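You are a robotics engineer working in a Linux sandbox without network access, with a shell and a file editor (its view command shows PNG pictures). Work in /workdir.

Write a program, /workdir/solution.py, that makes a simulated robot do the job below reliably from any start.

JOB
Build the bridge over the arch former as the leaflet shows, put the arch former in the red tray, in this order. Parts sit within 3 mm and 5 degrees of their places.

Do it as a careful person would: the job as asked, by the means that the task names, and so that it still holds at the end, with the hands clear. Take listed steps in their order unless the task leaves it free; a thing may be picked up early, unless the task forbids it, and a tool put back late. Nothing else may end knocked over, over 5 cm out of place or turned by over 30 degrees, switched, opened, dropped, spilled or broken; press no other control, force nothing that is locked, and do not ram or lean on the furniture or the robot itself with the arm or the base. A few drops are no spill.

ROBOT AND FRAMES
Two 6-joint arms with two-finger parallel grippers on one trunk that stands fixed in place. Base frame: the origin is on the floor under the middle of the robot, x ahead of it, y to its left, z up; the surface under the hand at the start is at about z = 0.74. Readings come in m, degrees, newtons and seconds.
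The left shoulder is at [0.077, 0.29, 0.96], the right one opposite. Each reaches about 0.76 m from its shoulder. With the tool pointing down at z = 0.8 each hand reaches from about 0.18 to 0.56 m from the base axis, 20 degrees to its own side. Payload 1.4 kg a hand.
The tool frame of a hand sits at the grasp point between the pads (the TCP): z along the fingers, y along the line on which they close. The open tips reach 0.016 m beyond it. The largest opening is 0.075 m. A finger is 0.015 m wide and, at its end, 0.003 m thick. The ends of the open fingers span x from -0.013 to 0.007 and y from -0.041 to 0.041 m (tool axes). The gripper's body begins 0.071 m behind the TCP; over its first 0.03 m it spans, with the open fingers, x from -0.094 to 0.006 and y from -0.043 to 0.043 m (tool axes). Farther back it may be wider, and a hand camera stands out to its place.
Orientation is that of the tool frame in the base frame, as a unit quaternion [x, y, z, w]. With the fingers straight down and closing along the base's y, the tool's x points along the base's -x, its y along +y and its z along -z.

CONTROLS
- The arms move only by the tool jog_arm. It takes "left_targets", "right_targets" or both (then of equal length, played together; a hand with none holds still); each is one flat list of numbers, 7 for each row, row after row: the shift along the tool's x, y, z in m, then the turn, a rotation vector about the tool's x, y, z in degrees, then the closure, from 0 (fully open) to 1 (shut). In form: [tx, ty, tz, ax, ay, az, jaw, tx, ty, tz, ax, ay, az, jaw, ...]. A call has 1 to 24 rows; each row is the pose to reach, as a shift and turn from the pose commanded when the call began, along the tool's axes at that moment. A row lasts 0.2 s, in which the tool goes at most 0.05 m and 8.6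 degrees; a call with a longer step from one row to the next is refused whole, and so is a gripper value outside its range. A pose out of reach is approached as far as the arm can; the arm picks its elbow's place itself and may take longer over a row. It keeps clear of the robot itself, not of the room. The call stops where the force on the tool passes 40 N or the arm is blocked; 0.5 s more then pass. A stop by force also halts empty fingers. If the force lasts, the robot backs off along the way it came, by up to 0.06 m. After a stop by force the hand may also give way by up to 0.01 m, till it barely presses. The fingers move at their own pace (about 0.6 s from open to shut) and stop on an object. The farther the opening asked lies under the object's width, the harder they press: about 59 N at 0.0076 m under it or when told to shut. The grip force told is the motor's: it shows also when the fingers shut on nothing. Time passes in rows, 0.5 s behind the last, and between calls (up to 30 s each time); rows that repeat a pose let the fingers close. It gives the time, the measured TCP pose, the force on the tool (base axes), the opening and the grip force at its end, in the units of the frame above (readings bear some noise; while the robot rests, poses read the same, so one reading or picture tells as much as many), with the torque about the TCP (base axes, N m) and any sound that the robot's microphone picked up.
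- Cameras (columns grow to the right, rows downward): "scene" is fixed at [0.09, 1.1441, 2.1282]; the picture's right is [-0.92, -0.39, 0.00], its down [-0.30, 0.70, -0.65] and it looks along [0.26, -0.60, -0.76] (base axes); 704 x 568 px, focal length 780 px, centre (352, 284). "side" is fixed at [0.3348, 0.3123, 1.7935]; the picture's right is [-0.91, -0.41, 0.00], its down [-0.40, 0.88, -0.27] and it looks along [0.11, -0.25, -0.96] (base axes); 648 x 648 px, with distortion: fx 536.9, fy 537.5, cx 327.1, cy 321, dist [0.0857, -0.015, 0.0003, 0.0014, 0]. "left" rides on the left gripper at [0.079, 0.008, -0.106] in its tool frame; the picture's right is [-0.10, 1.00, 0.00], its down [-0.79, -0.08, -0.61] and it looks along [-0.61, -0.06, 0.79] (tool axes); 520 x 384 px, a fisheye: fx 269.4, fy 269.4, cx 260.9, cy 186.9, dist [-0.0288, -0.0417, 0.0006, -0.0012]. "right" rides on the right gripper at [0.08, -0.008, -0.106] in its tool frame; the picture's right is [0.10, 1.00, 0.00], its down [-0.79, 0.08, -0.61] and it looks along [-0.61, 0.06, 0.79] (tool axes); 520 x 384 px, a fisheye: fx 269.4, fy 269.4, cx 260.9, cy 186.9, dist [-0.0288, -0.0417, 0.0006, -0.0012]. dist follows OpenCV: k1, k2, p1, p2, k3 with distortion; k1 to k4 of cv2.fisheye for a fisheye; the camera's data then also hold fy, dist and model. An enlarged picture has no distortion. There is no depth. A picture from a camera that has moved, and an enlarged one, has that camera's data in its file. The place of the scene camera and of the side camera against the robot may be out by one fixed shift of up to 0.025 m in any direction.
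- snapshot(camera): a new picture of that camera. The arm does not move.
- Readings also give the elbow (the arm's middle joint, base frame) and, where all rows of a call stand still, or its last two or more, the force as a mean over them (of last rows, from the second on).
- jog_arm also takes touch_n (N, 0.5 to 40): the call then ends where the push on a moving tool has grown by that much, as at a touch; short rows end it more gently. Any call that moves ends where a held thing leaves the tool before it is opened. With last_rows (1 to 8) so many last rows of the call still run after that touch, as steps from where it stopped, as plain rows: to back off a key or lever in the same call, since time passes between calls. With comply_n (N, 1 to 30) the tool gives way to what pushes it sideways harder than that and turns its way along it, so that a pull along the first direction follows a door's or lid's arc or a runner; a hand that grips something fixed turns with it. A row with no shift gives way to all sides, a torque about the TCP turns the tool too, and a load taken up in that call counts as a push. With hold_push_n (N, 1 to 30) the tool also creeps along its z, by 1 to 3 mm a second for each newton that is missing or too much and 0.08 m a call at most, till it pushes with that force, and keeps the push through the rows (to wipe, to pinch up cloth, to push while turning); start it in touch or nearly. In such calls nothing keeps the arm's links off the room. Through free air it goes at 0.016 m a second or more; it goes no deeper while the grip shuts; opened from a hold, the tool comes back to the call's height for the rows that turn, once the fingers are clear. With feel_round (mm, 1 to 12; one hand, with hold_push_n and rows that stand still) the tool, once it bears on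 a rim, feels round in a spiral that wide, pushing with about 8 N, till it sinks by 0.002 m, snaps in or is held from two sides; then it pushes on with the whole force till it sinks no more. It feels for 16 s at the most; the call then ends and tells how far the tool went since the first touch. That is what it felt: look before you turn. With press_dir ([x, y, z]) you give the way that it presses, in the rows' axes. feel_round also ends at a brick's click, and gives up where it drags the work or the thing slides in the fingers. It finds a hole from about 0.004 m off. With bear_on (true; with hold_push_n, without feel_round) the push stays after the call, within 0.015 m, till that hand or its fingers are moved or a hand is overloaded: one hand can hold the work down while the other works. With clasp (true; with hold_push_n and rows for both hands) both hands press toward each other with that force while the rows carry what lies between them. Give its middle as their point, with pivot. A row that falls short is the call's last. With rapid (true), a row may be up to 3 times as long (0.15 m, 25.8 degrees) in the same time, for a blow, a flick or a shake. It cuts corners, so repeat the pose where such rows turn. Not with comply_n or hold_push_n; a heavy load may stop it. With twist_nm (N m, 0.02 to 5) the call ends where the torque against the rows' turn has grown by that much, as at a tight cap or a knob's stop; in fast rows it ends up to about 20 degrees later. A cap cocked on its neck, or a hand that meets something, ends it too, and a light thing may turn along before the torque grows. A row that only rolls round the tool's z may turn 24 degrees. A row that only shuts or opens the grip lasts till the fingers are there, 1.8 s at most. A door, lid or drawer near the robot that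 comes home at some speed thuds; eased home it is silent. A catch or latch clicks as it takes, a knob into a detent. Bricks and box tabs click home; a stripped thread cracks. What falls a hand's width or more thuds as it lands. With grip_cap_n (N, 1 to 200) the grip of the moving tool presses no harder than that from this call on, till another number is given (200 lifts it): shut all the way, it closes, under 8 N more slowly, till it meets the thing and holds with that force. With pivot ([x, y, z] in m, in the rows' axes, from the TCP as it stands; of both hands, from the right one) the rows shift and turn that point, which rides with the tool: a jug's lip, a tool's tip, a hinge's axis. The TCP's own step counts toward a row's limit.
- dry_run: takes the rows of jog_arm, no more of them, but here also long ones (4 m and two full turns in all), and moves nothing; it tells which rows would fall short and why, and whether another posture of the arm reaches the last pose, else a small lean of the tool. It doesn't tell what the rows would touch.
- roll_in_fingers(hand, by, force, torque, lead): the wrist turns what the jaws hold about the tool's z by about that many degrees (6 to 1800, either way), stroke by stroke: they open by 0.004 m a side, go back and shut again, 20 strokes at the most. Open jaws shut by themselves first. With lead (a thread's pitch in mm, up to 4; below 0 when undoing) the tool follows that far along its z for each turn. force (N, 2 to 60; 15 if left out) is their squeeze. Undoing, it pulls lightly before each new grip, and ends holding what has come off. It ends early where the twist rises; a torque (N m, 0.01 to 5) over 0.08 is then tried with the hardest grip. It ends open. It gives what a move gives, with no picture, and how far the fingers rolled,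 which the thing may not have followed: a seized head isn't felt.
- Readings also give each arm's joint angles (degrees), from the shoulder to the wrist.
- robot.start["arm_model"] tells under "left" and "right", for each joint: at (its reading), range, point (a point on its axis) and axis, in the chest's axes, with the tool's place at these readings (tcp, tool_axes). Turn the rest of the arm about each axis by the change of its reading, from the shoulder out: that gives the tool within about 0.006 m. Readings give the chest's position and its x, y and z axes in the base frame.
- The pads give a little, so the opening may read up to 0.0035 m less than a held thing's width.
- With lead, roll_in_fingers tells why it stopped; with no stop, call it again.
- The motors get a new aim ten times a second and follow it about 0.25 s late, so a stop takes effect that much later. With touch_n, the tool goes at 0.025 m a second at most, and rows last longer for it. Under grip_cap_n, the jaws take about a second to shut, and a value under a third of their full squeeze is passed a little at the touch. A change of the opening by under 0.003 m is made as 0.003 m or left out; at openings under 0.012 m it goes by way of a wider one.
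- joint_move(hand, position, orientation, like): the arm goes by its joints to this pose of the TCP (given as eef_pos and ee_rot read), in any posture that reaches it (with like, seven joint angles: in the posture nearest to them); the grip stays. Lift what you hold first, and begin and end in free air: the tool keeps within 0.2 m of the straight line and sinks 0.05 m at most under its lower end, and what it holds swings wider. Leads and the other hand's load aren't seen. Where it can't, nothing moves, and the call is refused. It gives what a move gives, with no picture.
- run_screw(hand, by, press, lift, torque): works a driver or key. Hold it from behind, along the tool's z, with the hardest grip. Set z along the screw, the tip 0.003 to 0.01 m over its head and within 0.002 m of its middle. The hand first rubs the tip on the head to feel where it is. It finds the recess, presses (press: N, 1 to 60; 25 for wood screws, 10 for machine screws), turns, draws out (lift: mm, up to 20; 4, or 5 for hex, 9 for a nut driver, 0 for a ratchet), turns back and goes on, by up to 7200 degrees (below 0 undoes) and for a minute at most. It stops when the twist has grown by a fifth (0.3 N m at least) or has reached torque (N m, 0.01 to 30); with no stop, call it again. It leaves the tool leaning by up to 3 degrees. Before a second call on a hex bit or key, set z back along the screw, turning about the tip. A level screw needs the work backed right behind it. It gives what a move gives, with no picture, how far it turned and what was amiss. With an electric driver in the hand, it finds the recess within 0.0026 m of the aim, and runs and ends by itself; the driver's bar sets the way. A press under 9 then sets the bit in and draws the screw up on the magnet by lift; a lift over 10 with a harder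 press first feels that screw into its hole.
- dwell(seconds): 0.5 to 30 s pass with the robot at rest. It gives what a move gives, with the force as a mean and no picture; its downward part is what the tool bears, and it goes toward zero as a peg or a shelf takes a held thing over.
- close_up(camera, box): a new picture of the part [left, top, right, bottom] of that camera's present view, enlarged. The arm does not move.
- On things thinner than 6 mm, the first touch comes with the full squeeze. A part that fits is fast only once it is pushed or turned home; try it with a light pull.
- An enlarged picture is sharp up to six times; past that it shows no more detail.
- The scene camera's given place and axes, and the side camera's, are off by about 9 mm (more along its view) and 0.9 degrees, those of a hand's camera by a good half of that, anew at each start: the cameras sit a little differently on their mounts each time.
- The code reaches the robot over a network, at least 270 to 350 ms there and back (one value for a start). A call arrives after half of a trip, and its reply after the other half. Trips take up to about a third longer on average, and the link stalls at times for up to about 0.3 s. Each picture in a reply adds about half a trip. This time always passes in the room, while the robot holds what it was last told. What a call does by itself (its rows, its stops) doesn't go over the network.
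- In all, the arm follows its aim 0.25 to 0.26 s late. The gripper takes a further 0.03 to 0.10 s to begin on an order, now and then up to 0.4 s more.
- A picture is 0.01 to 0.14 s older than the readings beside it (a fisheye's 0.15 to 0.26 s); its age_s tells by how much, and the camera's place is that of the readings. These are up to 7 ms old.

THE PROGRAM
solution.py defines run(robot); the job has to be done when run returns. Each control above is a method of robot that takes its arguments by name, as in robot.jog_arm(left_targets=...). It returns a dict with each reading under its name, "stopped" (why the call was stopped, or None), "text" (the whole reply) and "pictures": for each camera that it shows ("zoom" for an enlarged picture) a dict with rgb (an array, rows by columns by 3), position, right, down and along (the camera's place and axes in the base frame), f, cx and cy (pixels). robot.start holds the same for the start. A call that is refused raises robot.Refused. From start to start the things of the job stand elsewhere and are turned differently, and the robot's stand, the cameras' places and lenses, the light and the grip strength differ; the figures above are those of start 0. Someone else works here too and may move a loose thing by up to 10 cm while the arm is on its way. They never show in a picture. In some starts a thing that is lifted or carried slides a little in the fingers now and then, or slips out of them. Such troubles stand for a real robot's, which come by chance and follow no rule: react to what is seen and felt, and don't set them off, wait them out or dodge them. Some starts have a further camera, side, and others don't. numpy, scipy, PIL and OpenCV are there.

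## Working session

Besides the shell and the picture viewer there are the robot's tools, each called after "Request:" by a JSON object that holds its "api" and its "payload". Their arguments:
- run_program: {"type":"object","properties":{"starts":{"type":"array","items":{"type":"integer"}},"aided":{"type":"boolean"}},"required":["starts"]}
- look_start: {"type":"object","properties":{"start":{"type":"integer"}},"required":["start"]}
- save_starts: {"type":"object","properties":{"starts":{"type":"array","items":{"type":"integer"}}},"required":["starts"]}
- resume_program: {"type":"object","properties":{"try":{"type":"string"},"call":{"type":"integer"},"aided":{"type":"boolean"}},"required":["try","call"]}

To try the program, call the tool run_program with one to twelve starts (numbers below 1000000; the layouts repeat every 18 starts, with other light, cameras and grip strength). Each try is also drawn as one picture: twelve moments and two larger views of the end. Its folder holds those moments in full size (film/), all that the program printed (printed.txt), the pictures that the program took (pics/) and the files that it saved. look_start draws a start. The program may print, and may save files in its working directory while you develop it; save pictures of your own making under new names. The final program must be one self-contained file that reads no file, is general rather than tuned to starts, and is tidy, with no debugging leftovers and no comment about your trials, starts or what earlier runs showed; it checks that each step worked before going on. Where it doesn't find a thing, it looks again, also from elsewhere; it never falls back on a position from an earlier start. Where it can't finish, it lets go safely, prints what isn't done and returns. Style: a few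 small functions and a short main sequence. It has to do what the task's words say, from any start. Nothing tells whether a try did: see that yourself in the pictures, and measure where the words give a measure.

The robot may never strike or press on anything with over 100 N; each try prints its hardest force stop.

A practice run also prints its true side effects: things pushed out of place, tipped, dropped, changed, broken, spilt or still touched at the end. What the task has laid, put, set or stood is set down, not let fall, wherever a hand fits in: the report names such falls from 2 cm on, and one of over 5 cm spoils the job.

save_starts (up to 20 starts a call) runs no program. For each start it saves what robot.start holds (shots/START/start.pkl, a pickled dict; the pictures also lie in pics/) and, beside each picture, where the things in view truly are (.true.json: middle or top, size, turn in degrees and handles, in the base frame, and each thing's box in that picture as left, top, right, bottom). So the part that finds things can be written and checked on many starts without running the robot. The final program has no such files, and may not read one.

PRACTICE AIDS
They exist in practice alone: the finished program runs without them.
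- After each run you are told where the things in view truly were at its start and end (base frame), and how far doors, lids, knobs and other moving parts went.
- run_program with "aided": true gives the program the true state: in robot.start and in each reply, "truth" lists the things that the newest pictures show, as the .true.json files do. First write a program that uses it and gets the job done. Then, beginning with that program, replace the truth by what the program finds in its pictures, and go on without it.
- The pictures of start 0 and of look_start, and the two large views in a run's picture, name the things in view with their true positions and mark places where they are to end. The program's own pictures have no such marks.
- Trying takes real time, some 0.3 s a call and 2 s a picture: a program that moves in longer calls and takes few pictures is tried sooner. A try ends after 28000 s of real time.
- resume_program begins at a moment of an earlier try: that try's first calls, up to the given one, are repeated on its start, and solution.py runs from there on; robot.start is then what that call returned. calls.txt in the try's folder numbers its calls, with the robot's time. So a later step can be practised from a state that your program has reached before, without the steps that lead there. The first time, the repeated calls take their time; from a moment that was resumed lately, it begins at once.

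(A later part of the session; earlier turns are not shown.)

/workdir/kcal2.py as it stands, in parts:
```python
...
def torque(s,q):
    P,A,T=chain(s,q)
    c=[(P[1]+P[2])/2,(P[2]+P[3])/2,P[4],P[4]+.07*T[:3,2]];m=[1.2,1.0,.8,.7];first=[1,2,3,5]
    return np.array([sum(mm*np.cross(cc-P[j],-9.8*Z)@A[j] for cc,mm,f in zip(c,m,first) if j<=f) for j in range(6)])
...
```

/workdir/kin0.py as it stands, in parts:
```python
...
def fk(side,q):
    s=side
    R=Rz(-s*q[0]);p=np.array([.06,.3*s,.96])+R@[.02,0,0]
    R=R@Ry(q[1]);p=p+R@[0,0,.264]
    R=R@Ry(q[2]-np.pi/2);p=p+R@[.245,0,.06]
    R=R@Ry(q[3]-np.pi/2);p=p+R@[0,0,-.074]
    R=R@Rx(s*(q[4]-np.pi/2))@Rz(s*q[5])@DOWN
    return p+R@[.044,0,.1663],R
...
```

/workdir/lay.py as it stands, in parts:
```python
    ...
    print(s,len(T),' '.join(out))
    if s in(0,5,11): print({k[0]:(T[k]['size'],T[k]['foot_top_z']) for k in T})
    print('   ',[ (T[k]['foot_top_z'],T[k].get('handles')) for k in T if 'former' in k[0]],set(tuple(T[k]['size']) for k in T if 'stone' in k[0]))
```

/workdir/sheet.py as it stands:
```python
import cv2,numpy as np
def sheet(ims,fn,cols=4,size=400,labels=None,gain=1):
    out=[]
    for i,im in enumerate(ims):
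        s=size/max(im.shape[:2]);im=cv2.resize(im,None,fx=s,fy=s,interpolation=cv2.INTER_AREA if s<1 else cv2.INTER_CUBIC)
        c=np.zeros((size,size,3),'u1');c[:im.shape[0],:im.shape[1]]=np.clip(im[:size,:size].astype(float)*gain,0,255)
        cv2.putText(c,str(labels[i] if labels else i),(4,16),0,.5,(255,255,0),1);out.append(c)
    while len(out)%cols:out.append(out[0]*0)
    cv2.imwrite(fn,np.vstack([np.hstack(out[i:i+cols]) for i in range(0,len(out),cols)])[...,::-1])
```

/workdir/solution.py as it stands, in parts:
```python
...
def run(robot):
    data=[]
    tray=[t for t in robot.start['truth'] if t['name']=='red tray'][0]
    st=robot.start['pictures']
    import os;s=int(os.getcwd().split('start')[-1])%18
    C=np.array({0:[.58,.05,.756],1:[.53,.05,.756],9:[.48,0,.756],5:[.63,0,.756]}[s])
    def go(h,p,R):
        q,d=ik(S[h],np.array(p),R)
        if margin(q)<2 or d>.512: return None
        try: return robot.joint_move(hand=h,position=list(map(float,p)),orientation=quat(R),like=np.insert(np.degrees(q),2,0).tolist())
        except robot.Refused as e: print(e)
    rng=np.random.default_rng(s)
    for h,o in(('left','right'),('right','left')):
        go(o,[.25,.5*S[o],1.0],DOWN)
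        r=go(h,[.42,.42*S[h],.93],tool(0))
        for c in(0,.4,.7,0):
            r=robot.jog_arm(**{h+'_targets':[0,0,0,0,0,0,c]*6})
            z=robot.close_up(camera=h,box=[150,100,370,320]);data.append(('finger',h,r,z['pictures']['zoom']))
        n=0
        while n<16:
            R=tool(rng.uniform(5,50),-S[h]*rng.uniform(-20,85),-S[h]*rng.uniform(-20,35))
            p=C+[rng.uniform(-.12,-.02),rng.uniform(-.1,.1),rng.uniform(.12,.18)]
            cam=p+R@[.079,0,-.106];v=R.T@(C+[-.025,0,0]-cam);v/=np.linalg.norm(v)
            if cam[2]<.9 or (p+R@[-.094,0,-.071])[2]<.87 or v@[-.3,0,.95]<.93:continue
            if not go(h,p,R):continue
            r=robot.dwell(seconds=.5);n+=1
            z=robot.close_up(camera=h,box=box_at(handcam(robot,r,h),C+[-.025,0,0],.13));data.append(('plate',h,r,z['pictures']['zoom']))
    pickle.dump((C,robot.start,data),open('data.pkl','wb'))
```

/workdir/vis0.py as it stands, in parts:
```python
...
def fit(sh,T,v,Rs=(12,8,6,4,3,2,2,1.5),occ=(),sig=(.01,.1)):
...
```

View /workdir/pics/v.png

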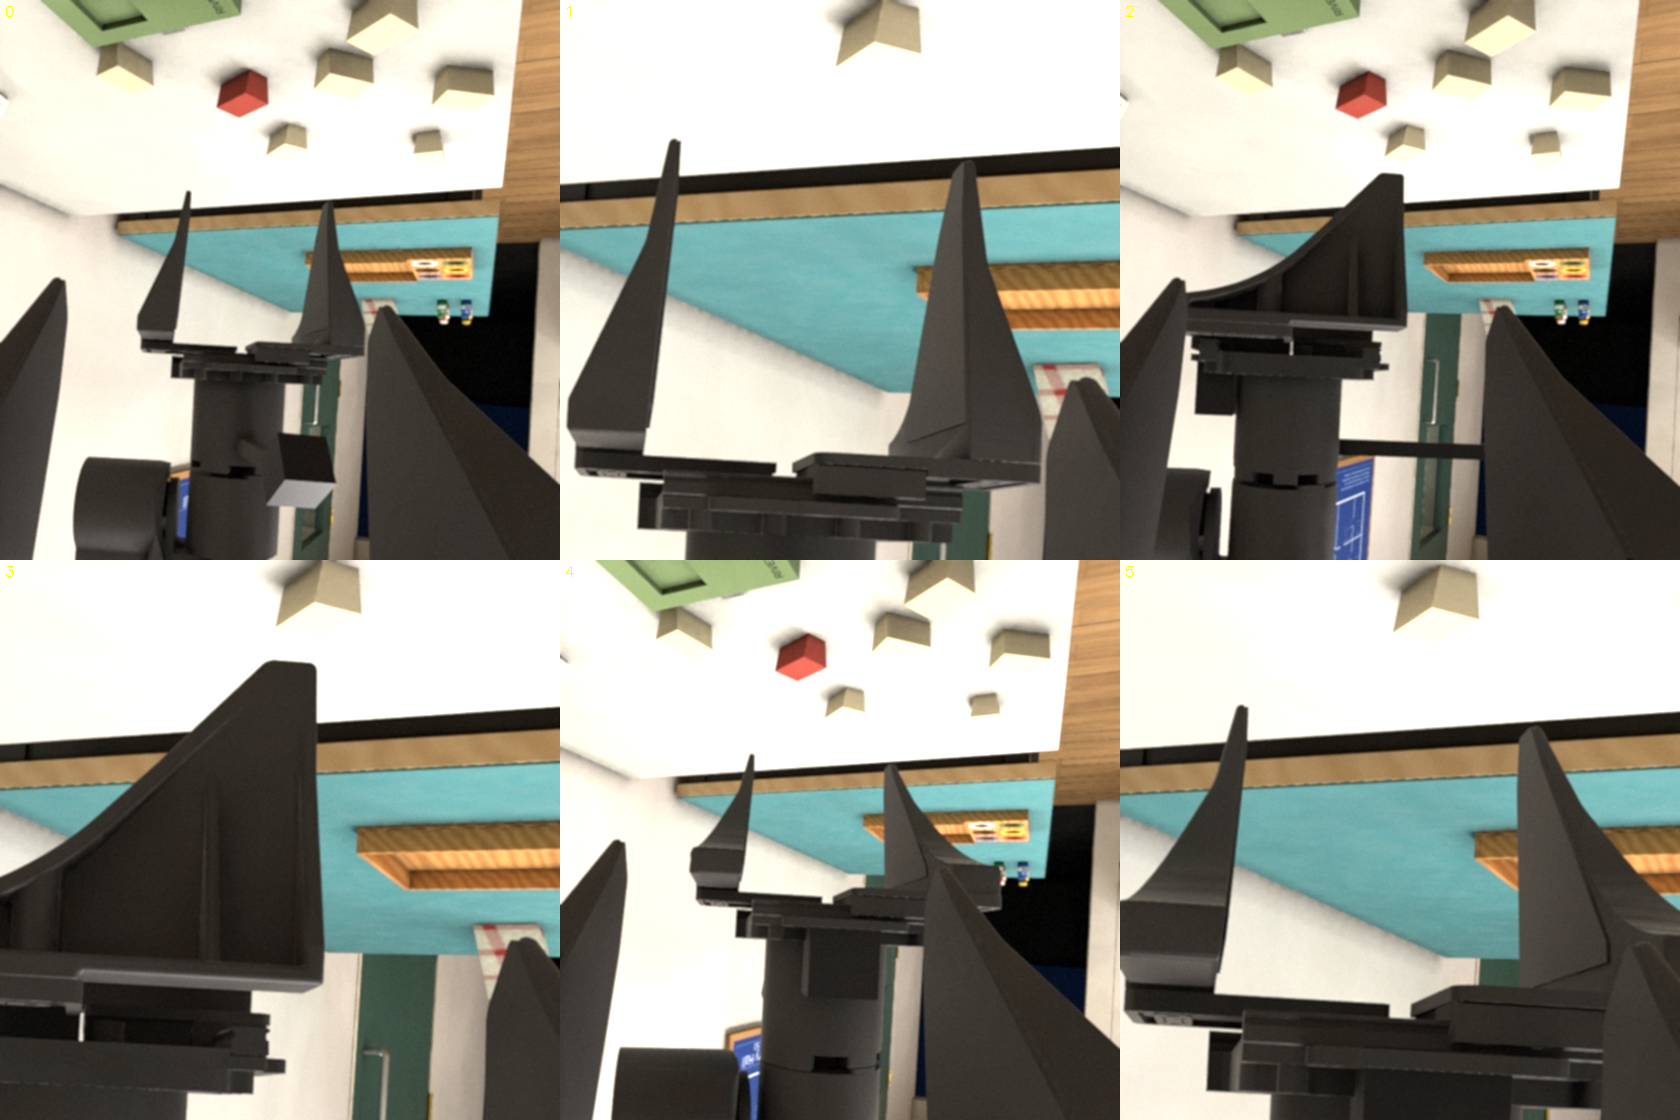

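```bash
cd /workdir && cat > src/a_geom.py <<'E'
import itertools

import cv2
import numpy as np
from scipy import ndimage
from scipy.spatial import ConvexHull
from scipy.spatial.transform import Rotation

MM = 0.001
DEG = np.pi / 180
X, Y, Z = np.eye(3)
TABLE_Z = 0.74


class Trouble(Exception):
    """A step did not work out; the text says what was seen or felt."""


# ---------------------------------------------------------------- poses: 4 x 4 matrices, single or stacked

def pose(p=(0, 0, 0), rotation=np.eye(3)):
    T = np.zeros(np.broadcast_shapes(np.shape(p)[:-1], np.shape(rotation)[:-2]) + (4, 4))
    T[..., :3, :3], T[..., :3, 3], T[..., 3, 3] = rotation, p, 1
    return T


def shift(x=0.0, y=0.0, z=0.0):
    """A shift given in mm."""
    return pose(np.stack(np.broadcast_arrays(x, y, z), -1) * MM)


def turn(axis, degrees):
    a = np.asarray(degrees, float)[..., None, None] * DEG
    K = np.array([[0, -axis[2], axis[1]], [axis[2], 0, -axis[0]], [-axis[1], axis[0], 0]])
    return pose(rotation=np.eye(3) + np.sin(a) * K + (1 - np.cos(a)) * (K @ K))


def inv(T):
    R = np.swapaxes(T[..., :3, :3], -1, -2)
    return pose(-(R @ T[..., :3, 3:])[..., 0], R)


def apply(T, points):
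    return np.asarray(points) @ np.swapaxes(T[..., :3, :3], -1, -2) + (T[:3, 3] if T.ndim == 2 else T[:, None, :3, 3])


def moved(T, step):
    """T shifted by step[:3] (mm) and turned about its own origin by step[3:] (degrees), in the outer frame's axes."""
    step = np.asarray(step, float)
    spin = Rotation.from_rotvec(step[..., 3:] * DEG).as_matrix() if step.shape[-1] > 3 else np.eye(3)
    return pose(T[..., :3, 3] + step[..., :3] * MM, spin @ T[..., :3, :3])


def between(A, B):
    """The step that takes A to B."""
    spin = Rotation.from_matrix(B[..., :3, :3] @ np.swapaxes(A[..., :3, :3], -1, -2))
    return np.concatenate([(B[..., :3, 3] - A[..., :3, 3]) / MM, spin.as_rotvec() / DEG], -1)


def apart(A, B):
    """Distance in mm and angle in degrees between two poses."""
    step = between(A, B)
    return np.linalg.norm(step[..., :3], axis=-1), np.linalg.norm(step[..., 3:], axis=-1)


def unit(v):
    return v / np.maximum(np.linalg.norm(v, axis=-1, keepdims=True), 1e-12)


# ---------------------------------------------------------------- bodies made of convex solids

def box(x, y, z):
    return np.array(list(itertools.product(x, y, z)), float)


def prism(length, outline):
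    """An outline in (y, z), drawn out along x."""
    return np.array([(x, y, z) for x in (-length / 2, length / 2) for y, z in outline], float)


def lathe(outline, x=0.0, y=0.0, sides=16):
    """An outline in (radius, z), turned about an upright axis."""
    angles = np.arange(sides) * 2 * np.pi / sides
    return np.array([(x + r * np.cos(a), y + r * np.sin(a), z) for r, z in outline for a in angles])


class Body:
    """Convex solids as their corners and face planes; the counts tell how many belong to each solid."""

    def __init__(self, corners, planes, corner_counts, plane_counts):
        self.corners, self.planes = corners, planes
        self.corner_counts, self.plane_counts = list(corner_counts), list(plane_counts)
        self.first_corner = np.cumsum([0] + self.corner_counts[:-1])
        self.first_plane = np.cumsum([0] + self.plane_counts[:-1])

    @staticmethod
    def of(*solids):
        """From corner lists in mm."""
        planes = [np.unique(ConvexHull(solid * MM).equations.round(7), axis=0) for solid in solids]
        return Body(np.vstack(solids) * MM, np.vstack(planes), map(len, solids), map(len, planes))

    @staticmethod
    def joined(bodies):
        return Body(np.vstack([b.corners for b in bodies]), np.vstack([b.planes for b in bodies]),
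                    sum((b.corner_counts for b in bodies), []), sum((b.plane_counts for b in bodies), []))

    def at(self, T):
        return Body(apply(T, self.corners), self.planes @ inv(T), self.corner_counts, self.plane_counts)

    def heights(self, points):
        return points @ self.planes[:, :3].T + self.planes[:, 3]

    def gap(self, other):
        """Clearance in mm along the best face normal; below zero where the bodies overlap."""
        def beyond(a, b):
            lowest = np.minimum.reduceat(a.heights(b.corners), b.first_corner, axis=0)
            return np.maximum.reduceat(lowest, a.first_plane, axis=1)
        return np.maximum(beyond(self, other), beyond(other, self).T).min() / MM

    def hides(self, points, eye):
        """Which of the points cannot be seen from the eye."""
        a, b = self.heights(points) + 0.15 * MM, self.heights(eye) + 0.15 * MM
        with np.errstate(divide="ignore", invalid="ignore"):
            t = a / (a - b)
        enter = np.maximum.reduceat(np.where(a > b, t, 0), self.first_plane, axis=1).clip(0)
        leave = np.minimum.reduceat(np.where(a < b, t, 1), self.first_plane, axis=1).clip(None, 1)
        return (enter < leave).any(1)
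E
cat > src/b_shapes.py <<'E'


class Shape:
    """A thing's solids as (colour, corners in mm), with their edges and with the lines that show on them."""

    def __init__(self, solids, lines=(), bevel=0.0):
        self.solids = [(colour, corners * MM) for colour, corners in solids]
        self.body = Body.of(*(corners for _, corners in solids))
        self.bevel = bevel * MM
        edges = [(a * MM, b * MM, Z, Z, colour) for colour, (a, b) in lines]
        for colour, corners in self.solids:
            hull = ConvexHull(corners)
            normal = hull.equations[:, :3]
            for face, side in itertools.product(range(len(normal)), range(3)):
                other = hull.neighbors[face, side]
                if other > face and normal[face] @ normal[other] < 0.9995:
                    edges.append((*corners[np.delete(hull.simplices[face], side)], normal[face], normal[other], colour))
        self.start, self.end, self.left, self.right, self.colour = map(np.array, zip(*edges))
        self.smooth = (np.arange(len(edges)) >= len(lines)) & ((self.left * self.right).sum(1) > 0.9)


# ---------------------------------------------------------------- the kit, in mm: x across the bridge, y along it, z up

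def peg(x, y, z, height):
    return "tan", lathe([(3, z), (3, z + height - 3), (1.5, z + height)], x, y)


def loop(colour, points):
    points = np.array(points, float)
    return [(colour, pair) for pair in zip(points, np.roll(points, 1, axis=0))]


def rectangle(x, y, z):
    return box(x, y, [z])[[0, 1, 3, 2]]


FACETS = np.linspace(-62.7, 62.7, 8) * DEG
WEDGE = prism(44, [(-11.37, 0), (11.37, 0), (15.68, 26.38), (-15.68, 26.38)])
SHAPES = {
    "plate": Shape([("green", box((-95, 45), (-150, 150), (-16, 0))), ("tan", box((21.5, 28.3), (-40, 40), (0, 5)))],
                   [line for s in (1, -1) for line in loop("green", rectangle((-22.45, 22.45), (66.2 * s, 132.55 * s), 0))]
                   + [("green", box((-95, 43), [64 * s], [0])) for s in (1, -1)]),
    "former": Shape([("orange", prism(40, [(-65.7, 0), (65.7, 0), *zip(74 * np.sin(FACETS), 74 * np.cos(FACETS) - 12.6)])),
                     ("orange", box((-85, -20), (-11, 11), (1, 25)))]),
    "abutment": Shape([("grey", prism(44, [(-32.7, 0), (32.7, 0), (32.7, 39.2), (-9.2, 39.2), (-32.7, 27.3)])),
                       peg(11, 17.85, 39.2, 8.3), peg(-11, 17.85, 39.2, 8.3)]),
    "stone": Shape([("tan", WEDGE)]),
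    "keystone": Shape([("red", WEDGE)]),
    "pier": Shape([("tan", box((-22, 22), (-12.9, 12.9), (0, 55.6))), peg(0, 0, 55.6, 9)]),
    "deck": Shape([("grey", box((-25, 25), (-140, 140), (0, 8))), peg(0, 0, 8, 10)]
                  + [("tan", box((21 * s, 25 * s), (-140, 140), (8, 16))) for s in (1, -1)],
                  [line for s in (1, -1) for line in loop("grey", lathe([(3.9, 8)], 0, 117 * s, 12))]),
    "lamp": Shape([("bottle", lathe([(8.7, 0), (8.7, 11.7), (2.5, 16.2)])), ("bottle", lathe([(2.5, 16.2), (2.5, 44)])),
                   ("", lathe([(6.8, 44), (6.8, 55), (0.8, 61)]))]),
    "tray": Shape([("red", box((-95, 95), (-80, 80), (0, 4)))]
                  + [("red", box((-95, 95), (76 * s, 80 * s), (0, 25))) for s in (1, -1)]
                  + [("red", box((91 * s, 95 * s), (-80, 80), (0, 25))) for s in (1, -1)]),
}


# ---------------------------------------------------------------- the hand, in the tool frame

def finger_solids(side, width):
    def section(z, back, thickness):
        inner = width / 2 - 0.14 + (16 - z) * 0.034
        return box((back, 6), (side * inner, side * (inner + thickness)), [z])
    sections = [section(16, -6.8, 3.2), section(-8, -26.6, 5.5), section(-28, -43.1, 13.7),
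                np.vstack([section(-48, -90, 21), section(-66, -92, 23)])]
    return [np.vstack(pair) for pair in zip(sections, sections[1:])]


FINGERS = {side: Body.of(*finger_solids(side, 0)) for side in (1, -1)}
PALM = Body.of(box((-94, 8), (-50, 50), (-87, -56)), box((-94, -14), (-30, 30), (-102, -87)),
               box((-74, -14), (-30, 30), (-198, -102)))
CAMERA = Body.of(box((-14, 62), (-12, 12), (-112, -100)), box((62, 100), (-24, 24), (-128, -90)))
WRIST = Body.of(box((-35, 97), (-35, 35), (-32, 110)))


def fingers(width):
    return [FINGERS[side].at(shift(y=side * width / 2)) for side in (1, -1)]
E
cat > src/c_vision.py <<'E'


# ---------------------------------------------------------------- pictures

class View:
    """A pinhole picture, taken from the camera pose T."""

    def __init__(self, picture, T):
        self.image = picture["rgb"].astype(np.float32)
        self.f, self.centre, self.T = picture["f"], np.array([picture["cx"], picture["cy"]]), T
        self.size = np.array(self.image.shape[1::-1])

    def project(self, points):
        """Pixels and depths."""
        c = apply(inv(self.T), points)
        depth = np.maximum(c[..., 2:], MM)
        return c[..., :2] / depth * self.f + self.centre, depth[..., 0]


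def edge_points(shape, T, view, blockers, spacing=5):
    """Points along the visible edges of a shape: their pixels, the pixels' normals, and how a step of T moves them."""
    eye = view.T[:3, 3]
    sight = apply(inv(T), eye) - shape.start
    left, right = (sight * shape.left).sum(1) >= 0, (sight * shape.right).sum(1) >= 0
    edges = np.flatnonzero(np.where(shape.smooth, left ^ right, left | right))
    span = shape.end - shape.start
    reach = np.maximum(np.linalg.norm(sight - span / 2, axis=1), 0.08)
    count = np.maximum(np.linalg.norm(span, axis=1) / reach * view.f / spacing, 1).astype(int)[edges]
    edge = np.repeat(edges, count)
    local = shape.start[edge] + span[edge] * np.concatenate([(np.arange(n) + 0.5) / n for n in count])[:, None]
    points = apply(T, local)
    pixels, depth = view.project(points)
    keep = np.flatnonzero((pixels > 4).all(1) & (pixels < view.size - 5).all(1) & (depth > 0.03))
    keep = keep[~Body.joined([shape.body.at(T), *blockers]).hides(points[keep], eye)]
    edge, points, pixels, depth = edge[keep], points[keep], pixels[keep], depth[keep]

    across = unit(np.cross(span[edge] @ T[:3, :3].T, points - eye))
    faces = (shape.left[edge] + shape.right[edge]) @ T[:3, :3].T
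    across *= np.where((across * faces).sum(1) < 0, -1, 1)[:, None]
    flat = across @ view.T[:3, :2]
    gain = view.f / depth / np.maximum(np.linalg.norm(flat, axis=1), 0.1)
    outline = (left ^ right)[edge]
    rounding = shape.bevel * ((across * faces).sum(1) / (1 + (shape.left * shape.right).sum(1)[edge]) - 1) * outline
    normals = unit(flat)
    pixels = pixels - normals * (rounding * gain)[:, None]
    slopes = np.hstack([across * MM, np.cross(points - T[:3, 3], across) * DEG]) * gain[:, None]
    return pixels, normals, slopes, edge, outline


def edge_strengths(view, pixels, normals, reach):
    """How clearly an edge shows at each whole-pixel offset along the normals."""
    offsets = np.arange(-reach - 2, reach + 3)
    tangents = normals[:, ::-1] * [1, -1]
    grid = (pixels[:, None, None] + normals[:, None, None] * offsets[:, None, None]
            + tangents[:, None, None] * np.linspace(-3, 3, 5)[:, None]).astype(np.float32)
    profile = cv2.remap(view.image, grid.reshape(len(pixels), -1, 2), None, cv2.INTER_LINEAR, borderMode=cv2.BORDER_REPLICATE)
    profile = profile.reshape(len(pixels), len(offsets), 5, 3).mean(2)
    return np.linalg.norm(ndimage.gaussian_filter1d(profile, 1.1, axis=1, order=1), axis=2)[:, 2:-2]


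def crests(strength):
    """Weights from 0 to 1 at the maxima of the edge strengths, and the maxima's exact offsets."""
    a, b, c = strength[:, :-2], strength[:, 1:-1], strength[:, 2:]
    offsets = np.arange(b.shape[1]) - b.shape[1] // 2 + np.clip(0.5 * (a - c) / np.minimum(a - 2 * b + c, -1e-6), -1, 1)
    return ((b >= a) & (b > c)) * b * b / (b * b + 9), offsets


class Fit:
    """Where a shape's edges lie best on those of a picture, starting from a guess that is good to `spread` (mm, degrees)."""

    def __init__(self, shape, guess, view, spread, blockers=()):
        self.shape, self.guess, self.view, self.blockers = shape, guess, view, blockers
        self.spread = np.resize(np.repeat(spread, 3) if len(spread) == 2 else spread, 6).astype(float)
        self.T, self.score, self.information, self.count = guess, 0.0, np.zeros((6, 6)), 0
        for reach, trials in ((None, 40), (8, 8), (4, 1), (4, 1)):
            if not self.improve(reach, trials):
                break

    def improve(self, reach, trials):
        pixels, normals, slopes, edge, outline = edge_points(self.shape, self.T, self.view, self.blockers)
        self.count = len(pixels)
        if self.count < 15:
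            self.score = 0.0
            return False
        play = np.sqrt(((slopes * self.spread) ** 2).sum(1)).mean()
        reach = reach or int(np.clip(2.5 * play, 6, 60))
        weights, offsets = crests(edge_strengths(self.view, pixels, normals, reach))
        best = np.argsort(-weights, axis=1)[:, :max(2, reach // 4)]
        weights, offsets = np.take_along_axis(weights, best, 1), np.take_along_axis(offsets, best, 1)
        prior, drift = np.diag(self.spread ** -2), between(self.guess, self.T)

        def support(steps, blur):
            misses = offsets - (steps @ slopes.T)[..., None]
            near = weights / (1 + (misses / blur) ** 2) ** 2
            return near, 0.5 * near.max(-1).sum(-1) - 0.5 * (((steps + drift) / self.spread) ** 2).sum(-1)

        steps = np.random.default_rng(0).normal(size=(10 * trials, 6)) * self.spread * min(1, 0.4 * reach / play)
        steps[0] = 0
        if trials > 1:
            steps = steps[np.r_[0, np.argsort(-support(steps, reach / 4)[1])[:trials // 3]]]
        steps = steps[:trials]
        for blur in np.geomspace(reach / 3, 1.2, 7):
            near = support(steps, blur)[0]
            share = near.max(-1) / blur ** 2
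            goal = (near ** 2 * offsets).sum(-1) / np.maximum((near ** 2).sum(-1), 1e-12)
            information = np.einsum("tn,ni,nj->tij", share, slopes, slopes, optimize=True)
            steps = np.linalg.solve(information + prior, ((share * goal) @ slopes - prior @ drift)[..., None])[..., 0]
        near, merit = support(steps, 1.5)
        winner = merit.argmax()
        self.T, self.information = moved(self.T, steps[winner]), information[winner]
        self.score = float(near[winner].max(-1).mean())
        return True
E
cat > src/d_arm.py <<'E'


# ---------------------------------------------------------------- the arms

LIMITS = np.array([[-148, 173], [-88, 118], [2, 175], [-88, 88], [2, 178], [-118, 118]])
UPPER_ARM, FOREARM, FOREARM_BEND = 264, np.hypot(245, 60), np.degrees(np.arctan2(60, 245))
STRETCH = 513                    # the farthest that the fourth joint goes from the second
DOWN = turn(Y, 180)              # fingers down, camera towards the robot
HAND = DOWN @ shift(44, 0, 166.3)
OPEN = 75.0


def frames(side, q):
    """The six joints' frames and the tool's, for joint angles in degrees."""
    q = np.moveaxis(q, -1, 0)
    links = [shift(60, 300 * side, 960) @ turn(Z, -side * q[0]), shift(20) @ turn(Y, q[1]),
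             shift(z=UPPER_ARM) @ turn(Y, q[2] - 90), shift(245, 0, 60) @ turn(Y, q[3] - 90),
             shift(z=-74) @ turn(X, side * (q[4] - 90)), turn(Z, side * q[5]), HAND]
    return list(itertools.accumulate(links, np.matmul))


def joint_angles(side, T):
    """The joint angles for tool poses, and the room that these leave to the joints' limits and to full stretch."""
    T = T @ inv(HAND)
    x, y, z = np.moveaxis(T[..., :3, 3] / MM - [60, 300 * side, 960], -1, 0)
    heading = np.arctan2(y, x) / DEG
    M = turn(Z, -heading) @ T
    pitch, roll, spin = np.arctan2(M[..., 0, 2], M[..., 2, 2]), np.arcsin(-M[..., 1, 2].clip(-1, 1)), np.arctan2(M[..., 1, 0], M[..., 1, 1])
    out, up = np.hypot(x, y) - 20 + 74 * np.sin(pitch), z + 74 * np.cos(pitch)
    stretch = np.hypot(out, up)
    bend = np.arccos(((stretch ** 2 - UPPER_ARM ** 2 - FOREARM ** 2) / (2 * UPPER_ARM * FOREARM)).clip(-1, 1))
    shoulder = (np.arctan2(out, up) - np.arctan2(FOREARM * np.sin(bend), UPPER_ARM + FOREARM * np.cos(bend))) / DEG
    elbow = bend / DEG + FOREARM_BEND
    q = np.stack([-side * heading, shoulder, elbow, pitch / DEG + 180 - shoulder - elbow,
                  side * roll / DEG + 90, side * spin / DEG], -1)
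    return q, np.minimum(np.minimum(q - LIMITS[:, 0], LIMITS[:, 1] - q).min(-1), STRETCH - stretch)


def weight_torques(side, q):
    """Roughly what the arm's own weight puts on each joint, in N m."""
    F = frames(side, q)
    at = [T[..., :3, 3] for T in F]
    loads = [(1, 12, (at[1] + at[2]) / 2), (2, 10, (at[2] + at[3]) / 2), (3, 8, at[4]), (5, 7, at[4] + 0.07 * F[6][..., :3, 2])]
    axes = [-side * Z, Y, Y, Y, side * X, side * Z]
    return np.stack([(np.cross(Z, sum(w * (c - at[j]) for last, w, c in loads if j <= last)) * (F[j][..., :3, :3] @ axes[j])).sum(-1)
                     for j in range(6)], -1)


def picture_pose(picture):
    u, _, v = np.linalg.svd(np.array([picture["right"], picture["down"], picture["along"]]).T)
    return pose(picture["position"], u @ v)


class Arm:
    """One arm. It learns how far its tool and camera truly lie from the readings, and is steered in true poses."""

    # The errors: shift of the base (mm), joint offsets (degrees), joint sag (degrees per N m), step of the camera on its mount.
    BASE, OFFSET, SAG, MOUNT = slice(0, 3), slice(3, 9), slice(9, 15), slice(15, 21)
    DOUBT = np.array([15, 15, 4, 2.5, 2, 2, 4, 4, 4, 0.01, 0.2, 0.2, 0.5, 0.7, 0.7, 6, 6, 6, 0.7, 0.7, 0.7])

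    def __init__(self, robot, name):
        self.robot, self.name, self.side = robot, name, 1 if name == "left" else -1
        self.errors, self.covariance = np.zeros(21), np.diag(self.DOUBT ** 2)
        self.lens = robot.start["pictures"][name]
        self.take(robot.dwell(seconds=0.5))
        self.aim, self.opening = self.read, OPEN
        self.given_mount = inv(self.read) @ picture_pose(robot.snapshot(camera=name)["pictures"][name])

    def take(self, reply):
        self.read = pose(reply[self.name + "_eef_pos"], Rotation.from_quat(reply[self.name + "_ee_rot"]).as_matrix())
        self.width, self.force = reply[self.name + "_grip_width"] / MM, np.array(reply[self.name + "_force"])

    def true_pose(self, read, errors):
        q = joint_angles(self.side, read)[0]
        bent = q + errors[..., self.OFFSET] + errors[..., self.SAG] * weight_torques(self.side, q)
        return moved(read @ inv(frames(self.side, q)[-1]) @ frames(self.side, bent)[-1], errors[..., self.BASE])

    @property
    def tool(self):
        return self.true_pose(self.read, self.errors)

    @property
    def mount(self):
        return moved(self.given_mount, self.errors[self.MOUNT])

    def joints(self, T):
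        """The joint readings that put the tool truly at T, and the room that they leave."""
        q, room = joint_angles(self.side, moved(T, -self.errors[self.BASE]))
        q = q - self.errors[self.OFFSET] - self.errors[self.SAG] * weight_torques(self.side, q)
        return q, np.minimum(room, np.minimum(q - LIMITS[:, 0], LIMITS[:, 1] - q).min(-1))

    def learn(self, predict, fit):
        """Kalman update of the errors from a fit; predict tells for given errors where its shape should have shown."""
        noise = np.linalg.inv(fit.information + np.eye(6) * 1e-4) + np.diag([0.2, 0.2, 0.2, 0.05, 0.05, 0.05]) ** 2
        errors = self.errors
        for _ in range(3):
            steps = between(fit.T, predict(errors + np.vstack([np.zeros(21), np.eye(21) * 0.01])))
            H = (steps[1:] - steps[0]).T / 0.01
            play = H[:, self.OFFSET] * 0.1
            gain = self.covariance @ H.T @ np.linalg.inv(H @ self.covariance @ H.T + noise + play @ play.T)
            errors = self.errors + gain @ (H @ (errors - self.errors) - steps[0])
        self.errors, self.covariance = errors, self.covariance - gain @ H @ self.covariance

    def learn_landmark(self, T, fit):
        read = self.read
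        self.learn(lambda e: fit.view.T @ inv(self.true_pose(read, e) @ moved(self.given_mount, e[:, self.MOUNT])) @ T, fit)

    def learn_mount(self, fit):
        self.learn(lambda e: fit.view.T @ inv(moved(self.given_mount, e[:, self.MOUNT])), fit)

    def blockers(self):
        return [body.at(self.tool) for body in fingers(self.width) + [PALM]]

    def look(self, points, border=12):
        """An enlarged picture of the points."""
        lens = self.lens
        K = np.array([[lens["f"], 0, lens["cx"]], [0, lens["fy"], lens["cy"]], [0, 0, 1]])
        seen = apply(inv(self.tool @ self.mount), points)
        seen[:, 2] = np.maximum(seen[:, 2], MM)
        pixels = cv2.fisheye.projectPoints(seen[None], np.zeros(3), np.zeros(3), K, np.array(lens["dist"]))[0][0]
        frame = np.array([lens["cx"], lens["cy"]]) + np.array([[-180], [180]])
        low, high = np.clip([pixels.min(0) - border, pixels.max(0) + border], *frame)
        half = max((high - low).max() / 2, 45)
        middle = np.clip((low + high) / 2, frame[0] + half, frame[1] - half)
        picture = self.robot.close_up(camera=self.name, box=np.r_[middle - half, middle + half].round().astype(int).tolist())["pictures"]["zoom"]
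        self.read = picture_pose(picture) @ inv(self.given_mount)
        return View(picture, self.tool @ self.mount)

    def play(self, poses, openings, **options):
        """Sends poses (as read) and openings (mm) as rows; gives the reason if the robot stopped."""
        openings = np.broadcast_to(openings, len(poses))
        for first in range(0, len(poses), 24):
            part = slice(first, first + 24)
            steps = between(np.eye(4), inv(self.aim) @ poses[part]) * [MM, MM, MM, 1, 1, 1]
            rows = np.column_stack([steps, np.clip(1 - openings[part] / OPEN, 0, 1)])
            reply = self.robot.jog_arm(**{self.name + "_targets": rows.ravel().tolist()}, **options)
            self.take(reply)
            self.aim, self.opening = poses[part][-1], openings[part][-1]
            if reply["stopped"]:
                self.aim = self.read
                return reply["stopped"]

    def follow(self, waypoints, pace=35.0, **options):
        """Goes by the joints through the waypoints (joint angles), at most `pace` mm a row."""
        path = [joint_angles(self.side, self.aim)[0], *waypoints]
        fine = np.vstack([path[0]] + [np.linspace(a, b, 41)[1:] for a, b in zip(path, path[1:])])
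        T = frames(self.side, fine)[-1]
        distance, angle = apart(T[:-1], T[1:])
        way = np.r_[0, np.cumsum(np.maximum(distance / pace, angle / min(7.5, pace / 3)) + 1e-6)]
        marks = np.linspace(0, way[-1], int(way[-1]) + 2)[1:]
        q = np.column_stack([np.interp(marks, way, joint) for joint in fine.T])
        return self.play(frames(self.side, q)[-1], self.opening, **options)

    def move(self, T, pace=10.0, **options):
        """Goes straight to the true pose T."""
        goal = frames(self.side, self.joints(T)[0])[-1]
        distance, angle = apart(self.aim, goal)
        count = int(max(distance / pace, angle / min(7.5, pace / 2))) + 1
        return self.play(moved(self.aim, np.outer(np.arange(1, count + 1) / count, between(self.aim, goal))), self.opening, **options)

    def grip(self, opening, rows=1, **options):
        return self.play(np.repeat(self.aim[None], rows, 0), np.linspace(self.opening, opening, rows + 1)[1:], **options)
E
cat > lib.py <<'E'
# dev: loads the src modules into this namespace
import glob as _g
for _f in sorted(_g.glob('/workdir/src/[a-z]_*.py')): exec(compile(open(_f).read(),_f,'exec'))
import pickle,time,json,os,sys
from sheet import sheet
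np.set_printoptions(precision=2,suppress=True,linewidth=200)
def draw(v,items,blockers=(),gain=1.3):
    im=np.clip(v.image*gain,0,255).astype('u1')
    for sh,T in items:
        for p in edge_points(sh,T,v,list(blockers),6)[0]:cv2.circle(im,(int(round(p[0]*8)),int(round(p[1]*8))),7,(0,255,255),-1,cv2.LINE_AA,3)
    return im
KIND={'abutment block':'abutment','arch stone':'stone','keystone':'keystone','bridge pier':'pier','road deck':'deck','model lamp post':'lamp','arch former':'former','red tray':'tray'}
def true_T(t):
    k=KIND[t['name']];c=np.array(t['centre'])
    if k=='former': return pose([c[0],c[1],c[2]-.0305])@turn(Z,t['yaw']+90)@shift(32)
    return pose([c[0],c[1],t['foot_top_z'][0]])@turn(Z,t['yaw']-(0 if k=='tray' else 90))
def layout(s):
    T={}
    for f in _g.glob(f'/workdir/shots/{s%18}/pics/*.true.json'):
        for t in json.load(open(f))['things']:
            if 'centre' in t: T[(t['name'],tuple(t['centre']))]=t
    return [(KIND[k[0]],true_T(T[k]),T[k]) for k in sorted(T)]
E
cat > t1.py <<'E'
from lib import *
import kin0
q=np.array([30.16,14.19,90.18,75.59,100,30.0])
for s in(1,-1):
    T=frames(s,q)[-1];print(T[:3,3],kin0.fk(s,q*DEG)[0],abs(T[:3,:3]-kin0.fk(s,q*DEG)[1]).max(),joint_angles(s,T),weight_torques(s,q))
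import kcal2;print(kcal2.torque(1,q*DEG))
res=pickle.load(open('kcal.pkl','rb'))
class R:
    def __init__(s,st,r,z):s.start=st;s.r=r;s.z=z
    def dwell(s,seconds):return s.r
    def snapshot(s,camera):return {'pictures':{camera:s.z}}
ims=[]
for s in(0,1,9,5):
    C,st,data=pickle.load(open(f'runs/005_start{s}/data.pkl','rb'))
    for h in('left','right'):
        D=[d for d in data if d[1]==h]
        a=Arm(R(st,D[0][2],D[0][3]),h)
        t=time.time()
        for tag,_,r,z in D:
            a.take(r);a.read=picture_pose(z)@inv(a.given_mount)
            if tag=='finger':
                v=View(z,a.mount);sh=Shape([('',c) for sd in(1,-1) for c in finger_solids(sd,a.width)[:2]])
                f=Fit(sh,np.eye(4),v,(np.sqrt(a.covariance[15,15])+.3,.5));a.learn_mount(f);print('F',round(f.score,2),a.errors[15:],end=' ')
                if s in(0,9) and h=='left':ims.append(draw(v,[(sh,f.T)],gain=1.8))
            else:
                v=View(z,a.tool@a.mount);P=pose(C)
                first=a.covariance[3+5,3+5]>10
                f=Fit(SHAPES['plate'],P,v,(20,4) if first else (5,1.5),a.blockers())
                print('\n ',round(f.score,2),f.count,between(P,f.T),end='')
                if f.score>.6:a.learn_landmark(P,f)
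        print('\n',s,h,a.errors,time.time()-t)
sheet(ims,'pics/v.png',4,480)
E
python3 t1.py 2>&1 | head -90
```

```text
[0.32 0.16 0.97] [0.32 0.16 0.97] 3.183217578417441e-16 (array([ 30.16,  14.19,  90.18,  75.59, 100.  ,  30.  ]), np.float64(12.41000000000004)) [ 0.    7.05  5.05  0.   -0.09 -0.  ]
[ 0.32 -0.16  0.97] [ 0.32 -0.16  0.97] 3.183217578417441e-16 (array([ 30.16,  14.19,  90.18,  75.59, 100.  ,  30.  ]), np.float64(12.41000000000004)) [ 0.    7.05  5.05  0.   -0.09 -0.  ]
[ 0.     6.911  4.945  0.001 -0.083  0.   ]
F 0.3 [ 0.478 -1.222  0.881  0.269 -0.068  0.503] F 0.32 [ 0.481 -1.025  1.071  0.31  -0.085  0.566] F 0.34 [ 0.56  -0.995  1.21   0.328 -0.138  0.565] F 0.3 [ 0.527 -0.897  1.138  0.348 -0.117  0.599] 
  0.71 389 [ 0.088  3.135 -5.855  0.569  0.864 -1.059]
  0.58 364 [-0.464 -6.763  0.394 -0.139 -0.198  0.03 ]
  0.65 434 [ 0.981 -1.911 -0.954 -0.018 -0.089  0.034]
  0.76 566 [-1.767  0.519 -1.27  -0.083  0.153 -0.063]
  0.67 420 [-0.45  -0.029 -0.308 -0.012  0.062  0.002]
  0.69 535 [-1.52  -3.73   1.382 -0.434  0.28  -0.044]
  0.68 432 [-0.429 -0.069 -0.114 -0.054  0.393  0.023]
  0.57 395 [ 0.435 -3.235 -1.464 -0.349 -0.11  -0.201]
  0.64 465 [-0.975 -1.468 -0.733  0.044  0.057 -0.162]
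  0.6 286 [ 0.477 -0.28  -0.971 -0.257  0.03   0.156]
  0.67 440 [-1.118 -1.361  0.199 -0.033  0.024 -0.085]
  0.66 421 [ 0.532  0.762  0.114 -0.155 -0.078 -0.084]
  0.62 469 [-0.458 -1.173  0.17   0.135  0.108 -0.089]
  0.66 307 [0.039 0.719 0.674 0.07  0.107 0.205]
  0.63 324 [-0.074 -0.68  -0.668 -0.059 -0.101 -0.162]
  0.59 466 [-0.556 -0.734 -0.036  0.168  0.105  0.028]
 0 left [-6.451  0.264  4.232  0.159  0.323 -0.235 -1.252  0.716  1.212  0.     0.002  0.029  0.489  1.19   0.     0.285 -0.862  0.841  0.355  0.042  0.613] 0.9285073280334473
F 0.28 [-1.872 -2.537  4.577  0.154 -0.206  0.031] F 0.29 [-1.708 -2.019  4.76   0.287 -0.283  0.18 ] F 0.31 [-1.712 -1.778  4.858  0.333 -0.283  0.269] F 0.28 [-1.678 -1.796  4.83   0.335 -0.301  0.258] 
  0.67 303 [ 5.6    1.749  1.158 -0.303 -0.598 -2.222]
  0.65 529 [-2.839  2.251  0.74   0.095  0.005  0.517]
  0.68 533 [ 1.841 -2.769  1.309 -0.298 -0.315 -0.004]
  0.76 395 [-0.051 -0.907 -0.434  0.035  0.019  0.067]
  0.68 311 [ 0.058 -0.576  0.414  0.009 -0.069  0.103]
  0.59 470 [-0.023  0.522  1.118 -0.07  -0.094 -0.202]
  0.65 479 [-0.245 -0.093 -0.44   0.036 -0.008  0.1  ]
  0.57 447 [-0.004  1.55   1.19   0.009 -0.062 -0.249]
  0.66 316 [-0.126  0.811  0.267 -0.05   0.075 -0.314]
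  0.65 474 [-0.756  0.648 -1.881 -0.025 -0.037  0.19 ]
  0.68 401 [ 1.353 -1.698  0.221 -0.154 -0.121 -0.174]
  0.68 301 [-0.182  0.56   0.439  0.005  0.116 -0.094]
  0.61 460 [-1.477  1.645  0.01   0.057 -0.146  0.243]
  0.64 514 [-1.323  1.4   -0.91  -0.081  0.011  0.11 ]
  0.66 332 [ 0.996  0.057  0.561  0.244  0.073 -0.049]
  0.62 366 [-0.778  0.865  0.138  0.059 -0.137  0.237]
 0 right [-2.564 -2.603  2.701 -0.846 -0.324  0.111 -0.556 -2.286 -1.585  0.     0.04   0.046  0.37   1.436  0.    -1.817 -1.747  4.65   0.355 -0.207  0.271] 0.8350663185119629
F 0.28 [ 0.119  3.253 -0.466 -0.245 -0.469 -0.019] F 0.3 [ 0.206  3.117 -0.392 -0.291 -0.507 -0.046] F 0.35 [ 0.175  3.07  -0.374 -0.298 -0.479 -0.069] F 0.27 [ 0.291  3.064 -0.313 -0.299 -0.552 -0.073] 
  0.69 564 [ 11.542 -12.512  26.902  -2.427  -4.434   1.888]
  0.74 431 [-1.711 -2.962 -3.698 -0.294  0.246 -0.244]
  0.77 496 [ 1.938  1.992  0.305  0.145 -0.152  0.236]
  0.8 559 [-1.5    0.076  0.236 -0.088  0.175 -0.166]
  0.73 302 [ 0.235  0.116  0.101 -0.077  0.002  0.135]
  0.79 540 [-0.118 -1.051 -0.555  0.241 -0.001 -0.087]
  0.77 481 [ 0.532  0.744  0.073  0.126 -0.136  0.039]
  0.66 504 [-0.8   -0.942 -0.316  0.073  0.068 -0.105]
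  0.69 402 [ 0.657  1.304  0.528  0.135 -0.072  0.328]
  0.7 459 [-0.059  0.451  0.371 -0.061  0.016  0.111]
  0.65 537 [-0.378 -1.017  1.188 -0.157 -0.146 -0.199]
  0.65 461 [ 0.662  1.249  0.838 -0.152  0.047  0.221]
  0.72 460 [-0.364 -0.089 -0.657  0.058  0.054 -0.04 ]
  0.73 477 [-1.41  -2.25   0.96   0.043  0.399 -0.269]
  0.71 411 [ 0.074  0.568  0.253 -0.233  0.051  0.003]
  0.63 378 [-0.837 -1.059 -0.438 -0.145  0.144 -0.182]
 1 left [17.676  4.73  -3.126 -0.117 -0.085 -0.352  4.799 -1.187 -1.464  0.     0.019  0.032  0.389  0.792  0.     0.147  3.101 -0.477 -0.291 -0.46  -0.065] 0.9342894554138184
F 0.29 [ 5.98  -6.082  1.559 -0.039 -0.269 -0.297] F 0.3 [ 6.135 -6.145  1.663 -0.052 -0.34  -0.311] F 0.36 [ 6.01  -7.241  1.669 -0.247 -0.319 -0.701] F 0.29 [ 5.98  -7.271  1.729 -0.27  -0.326 -0.694] 
  0.77 420 [-6.864  5.45  -1.166  2.417  2.205 -1.822]
  0.82 582 [-2.483 -1.293 -1.811 -0.538 -0.019  0.488]
  0.75 325 [ 0.817 -1.096  0.861 -0.047 -0.114 -0.091]
  0.77 646 [-0.536 -0.72   1.063 -0.025  0.156  0.156]
  0.76 473 [ 0.337 -0.221  0.902  0.015 -0.002 -0.17 ]
  0.78 650 [-1.337  0.847 -0.829 -0.053  0.183  0.194]
  0.7 451 [-1.988  2.396 -1.037  0.017  0.087  0.235]
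  0.8 492 [ 0.724 -0.579  0.078  0.151 -0.087 -0.036]
  0.74 451 [ 0.195 -1.081 -0.71  -0.163 -0.058 -0.126]
  0.8 493 [ 0.5   -0.286 -0.751  0.203 -0.071 -0.126]
  0.8 582 [ 0.373 -1.119 -0.492  0.012  0.028 -0.004]
  0.82 536 [-0.803  0.992  0.529  0.012 -0.033  0.294]
  0.67 374 [ 0.273 -1.187  0.565 -0.039 -0.016 -0.09 ]
  0.72 512 [-0.724  0.73  -0.055 -0.036  0.048 -0.065]
  0.77 453 [ 0.851 -2.039 -0.716 -0.11   0.064 -0.256]
  0.78 588 [-1.316  1.957  0.16   0.083 -0.003  0.256]
 1 right [-1.373  7.097 -0.748 -0.219 -0.986  0.321 -0.139  1.222 -3.466  0.     0.042  0.044  0.551  0.685  0.     5.805 -7.14   1.509 -0.229 -0.207 -0.679] 0.9673030376434326
F 0.29 [ 4.663  1.841 -2.05   0.09  -0.199  0.128] F 0.31 [ 4.494  2.063 -2.319  0.134 -0.057  0.191] F 0.36 [ 4.563  2.012 -2.366  0.14  -0.062  0.155] F 0.29 [ 4.612  1.97  -2.276  0.132 -0.109  0.144] 
  0.69 258 [-3.249 -8.532  4.737 -2.608 -0.713  3.316]
  0.67 553 [ 0.034  1.085 -0.481  0.208 -0.058 -0.213]
  0.78 612 [ 2.556  1.464  0.102  0.252 -0.321  0.225]
  0.79 429 [ 0.24  -1.894 -0.817 -0.032  0.02   0.23 ]
  0.85 488 [ 4.717  2.526  2.802  0.667 -0.614  0.028]
  0.71 470 [-0.798  0.433  0.775  0.127 -0.128  0.001]
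  0.79 512 [ 0.859  0.327  0.017 -0.027 -0.044  0.156]
  0.79 495 [ 0.416  0.847  0.045 -0.166  0.268  0.075]
  0.83 525 [ 0.111 -1.132 -0.606  0.014 -0.146 -0.145]
  0.78 519 [ 0.307  0.261 -0.224  0.148  0.002  0.202]
  0.86 485 [ 1.548  0.991 -0.266  0.136 -0.162  0.043]
  0.61 538 [-1.032 -0.8    0.316 -0.229  0.052 -0.119]
  0.72 404 [ 0.162  0.648 -0.402 -0.186  0.362 -0.   ]
  0.82 290 [ 0.329 -0.869  0.541  0.04  -0.297 -0.093]
```

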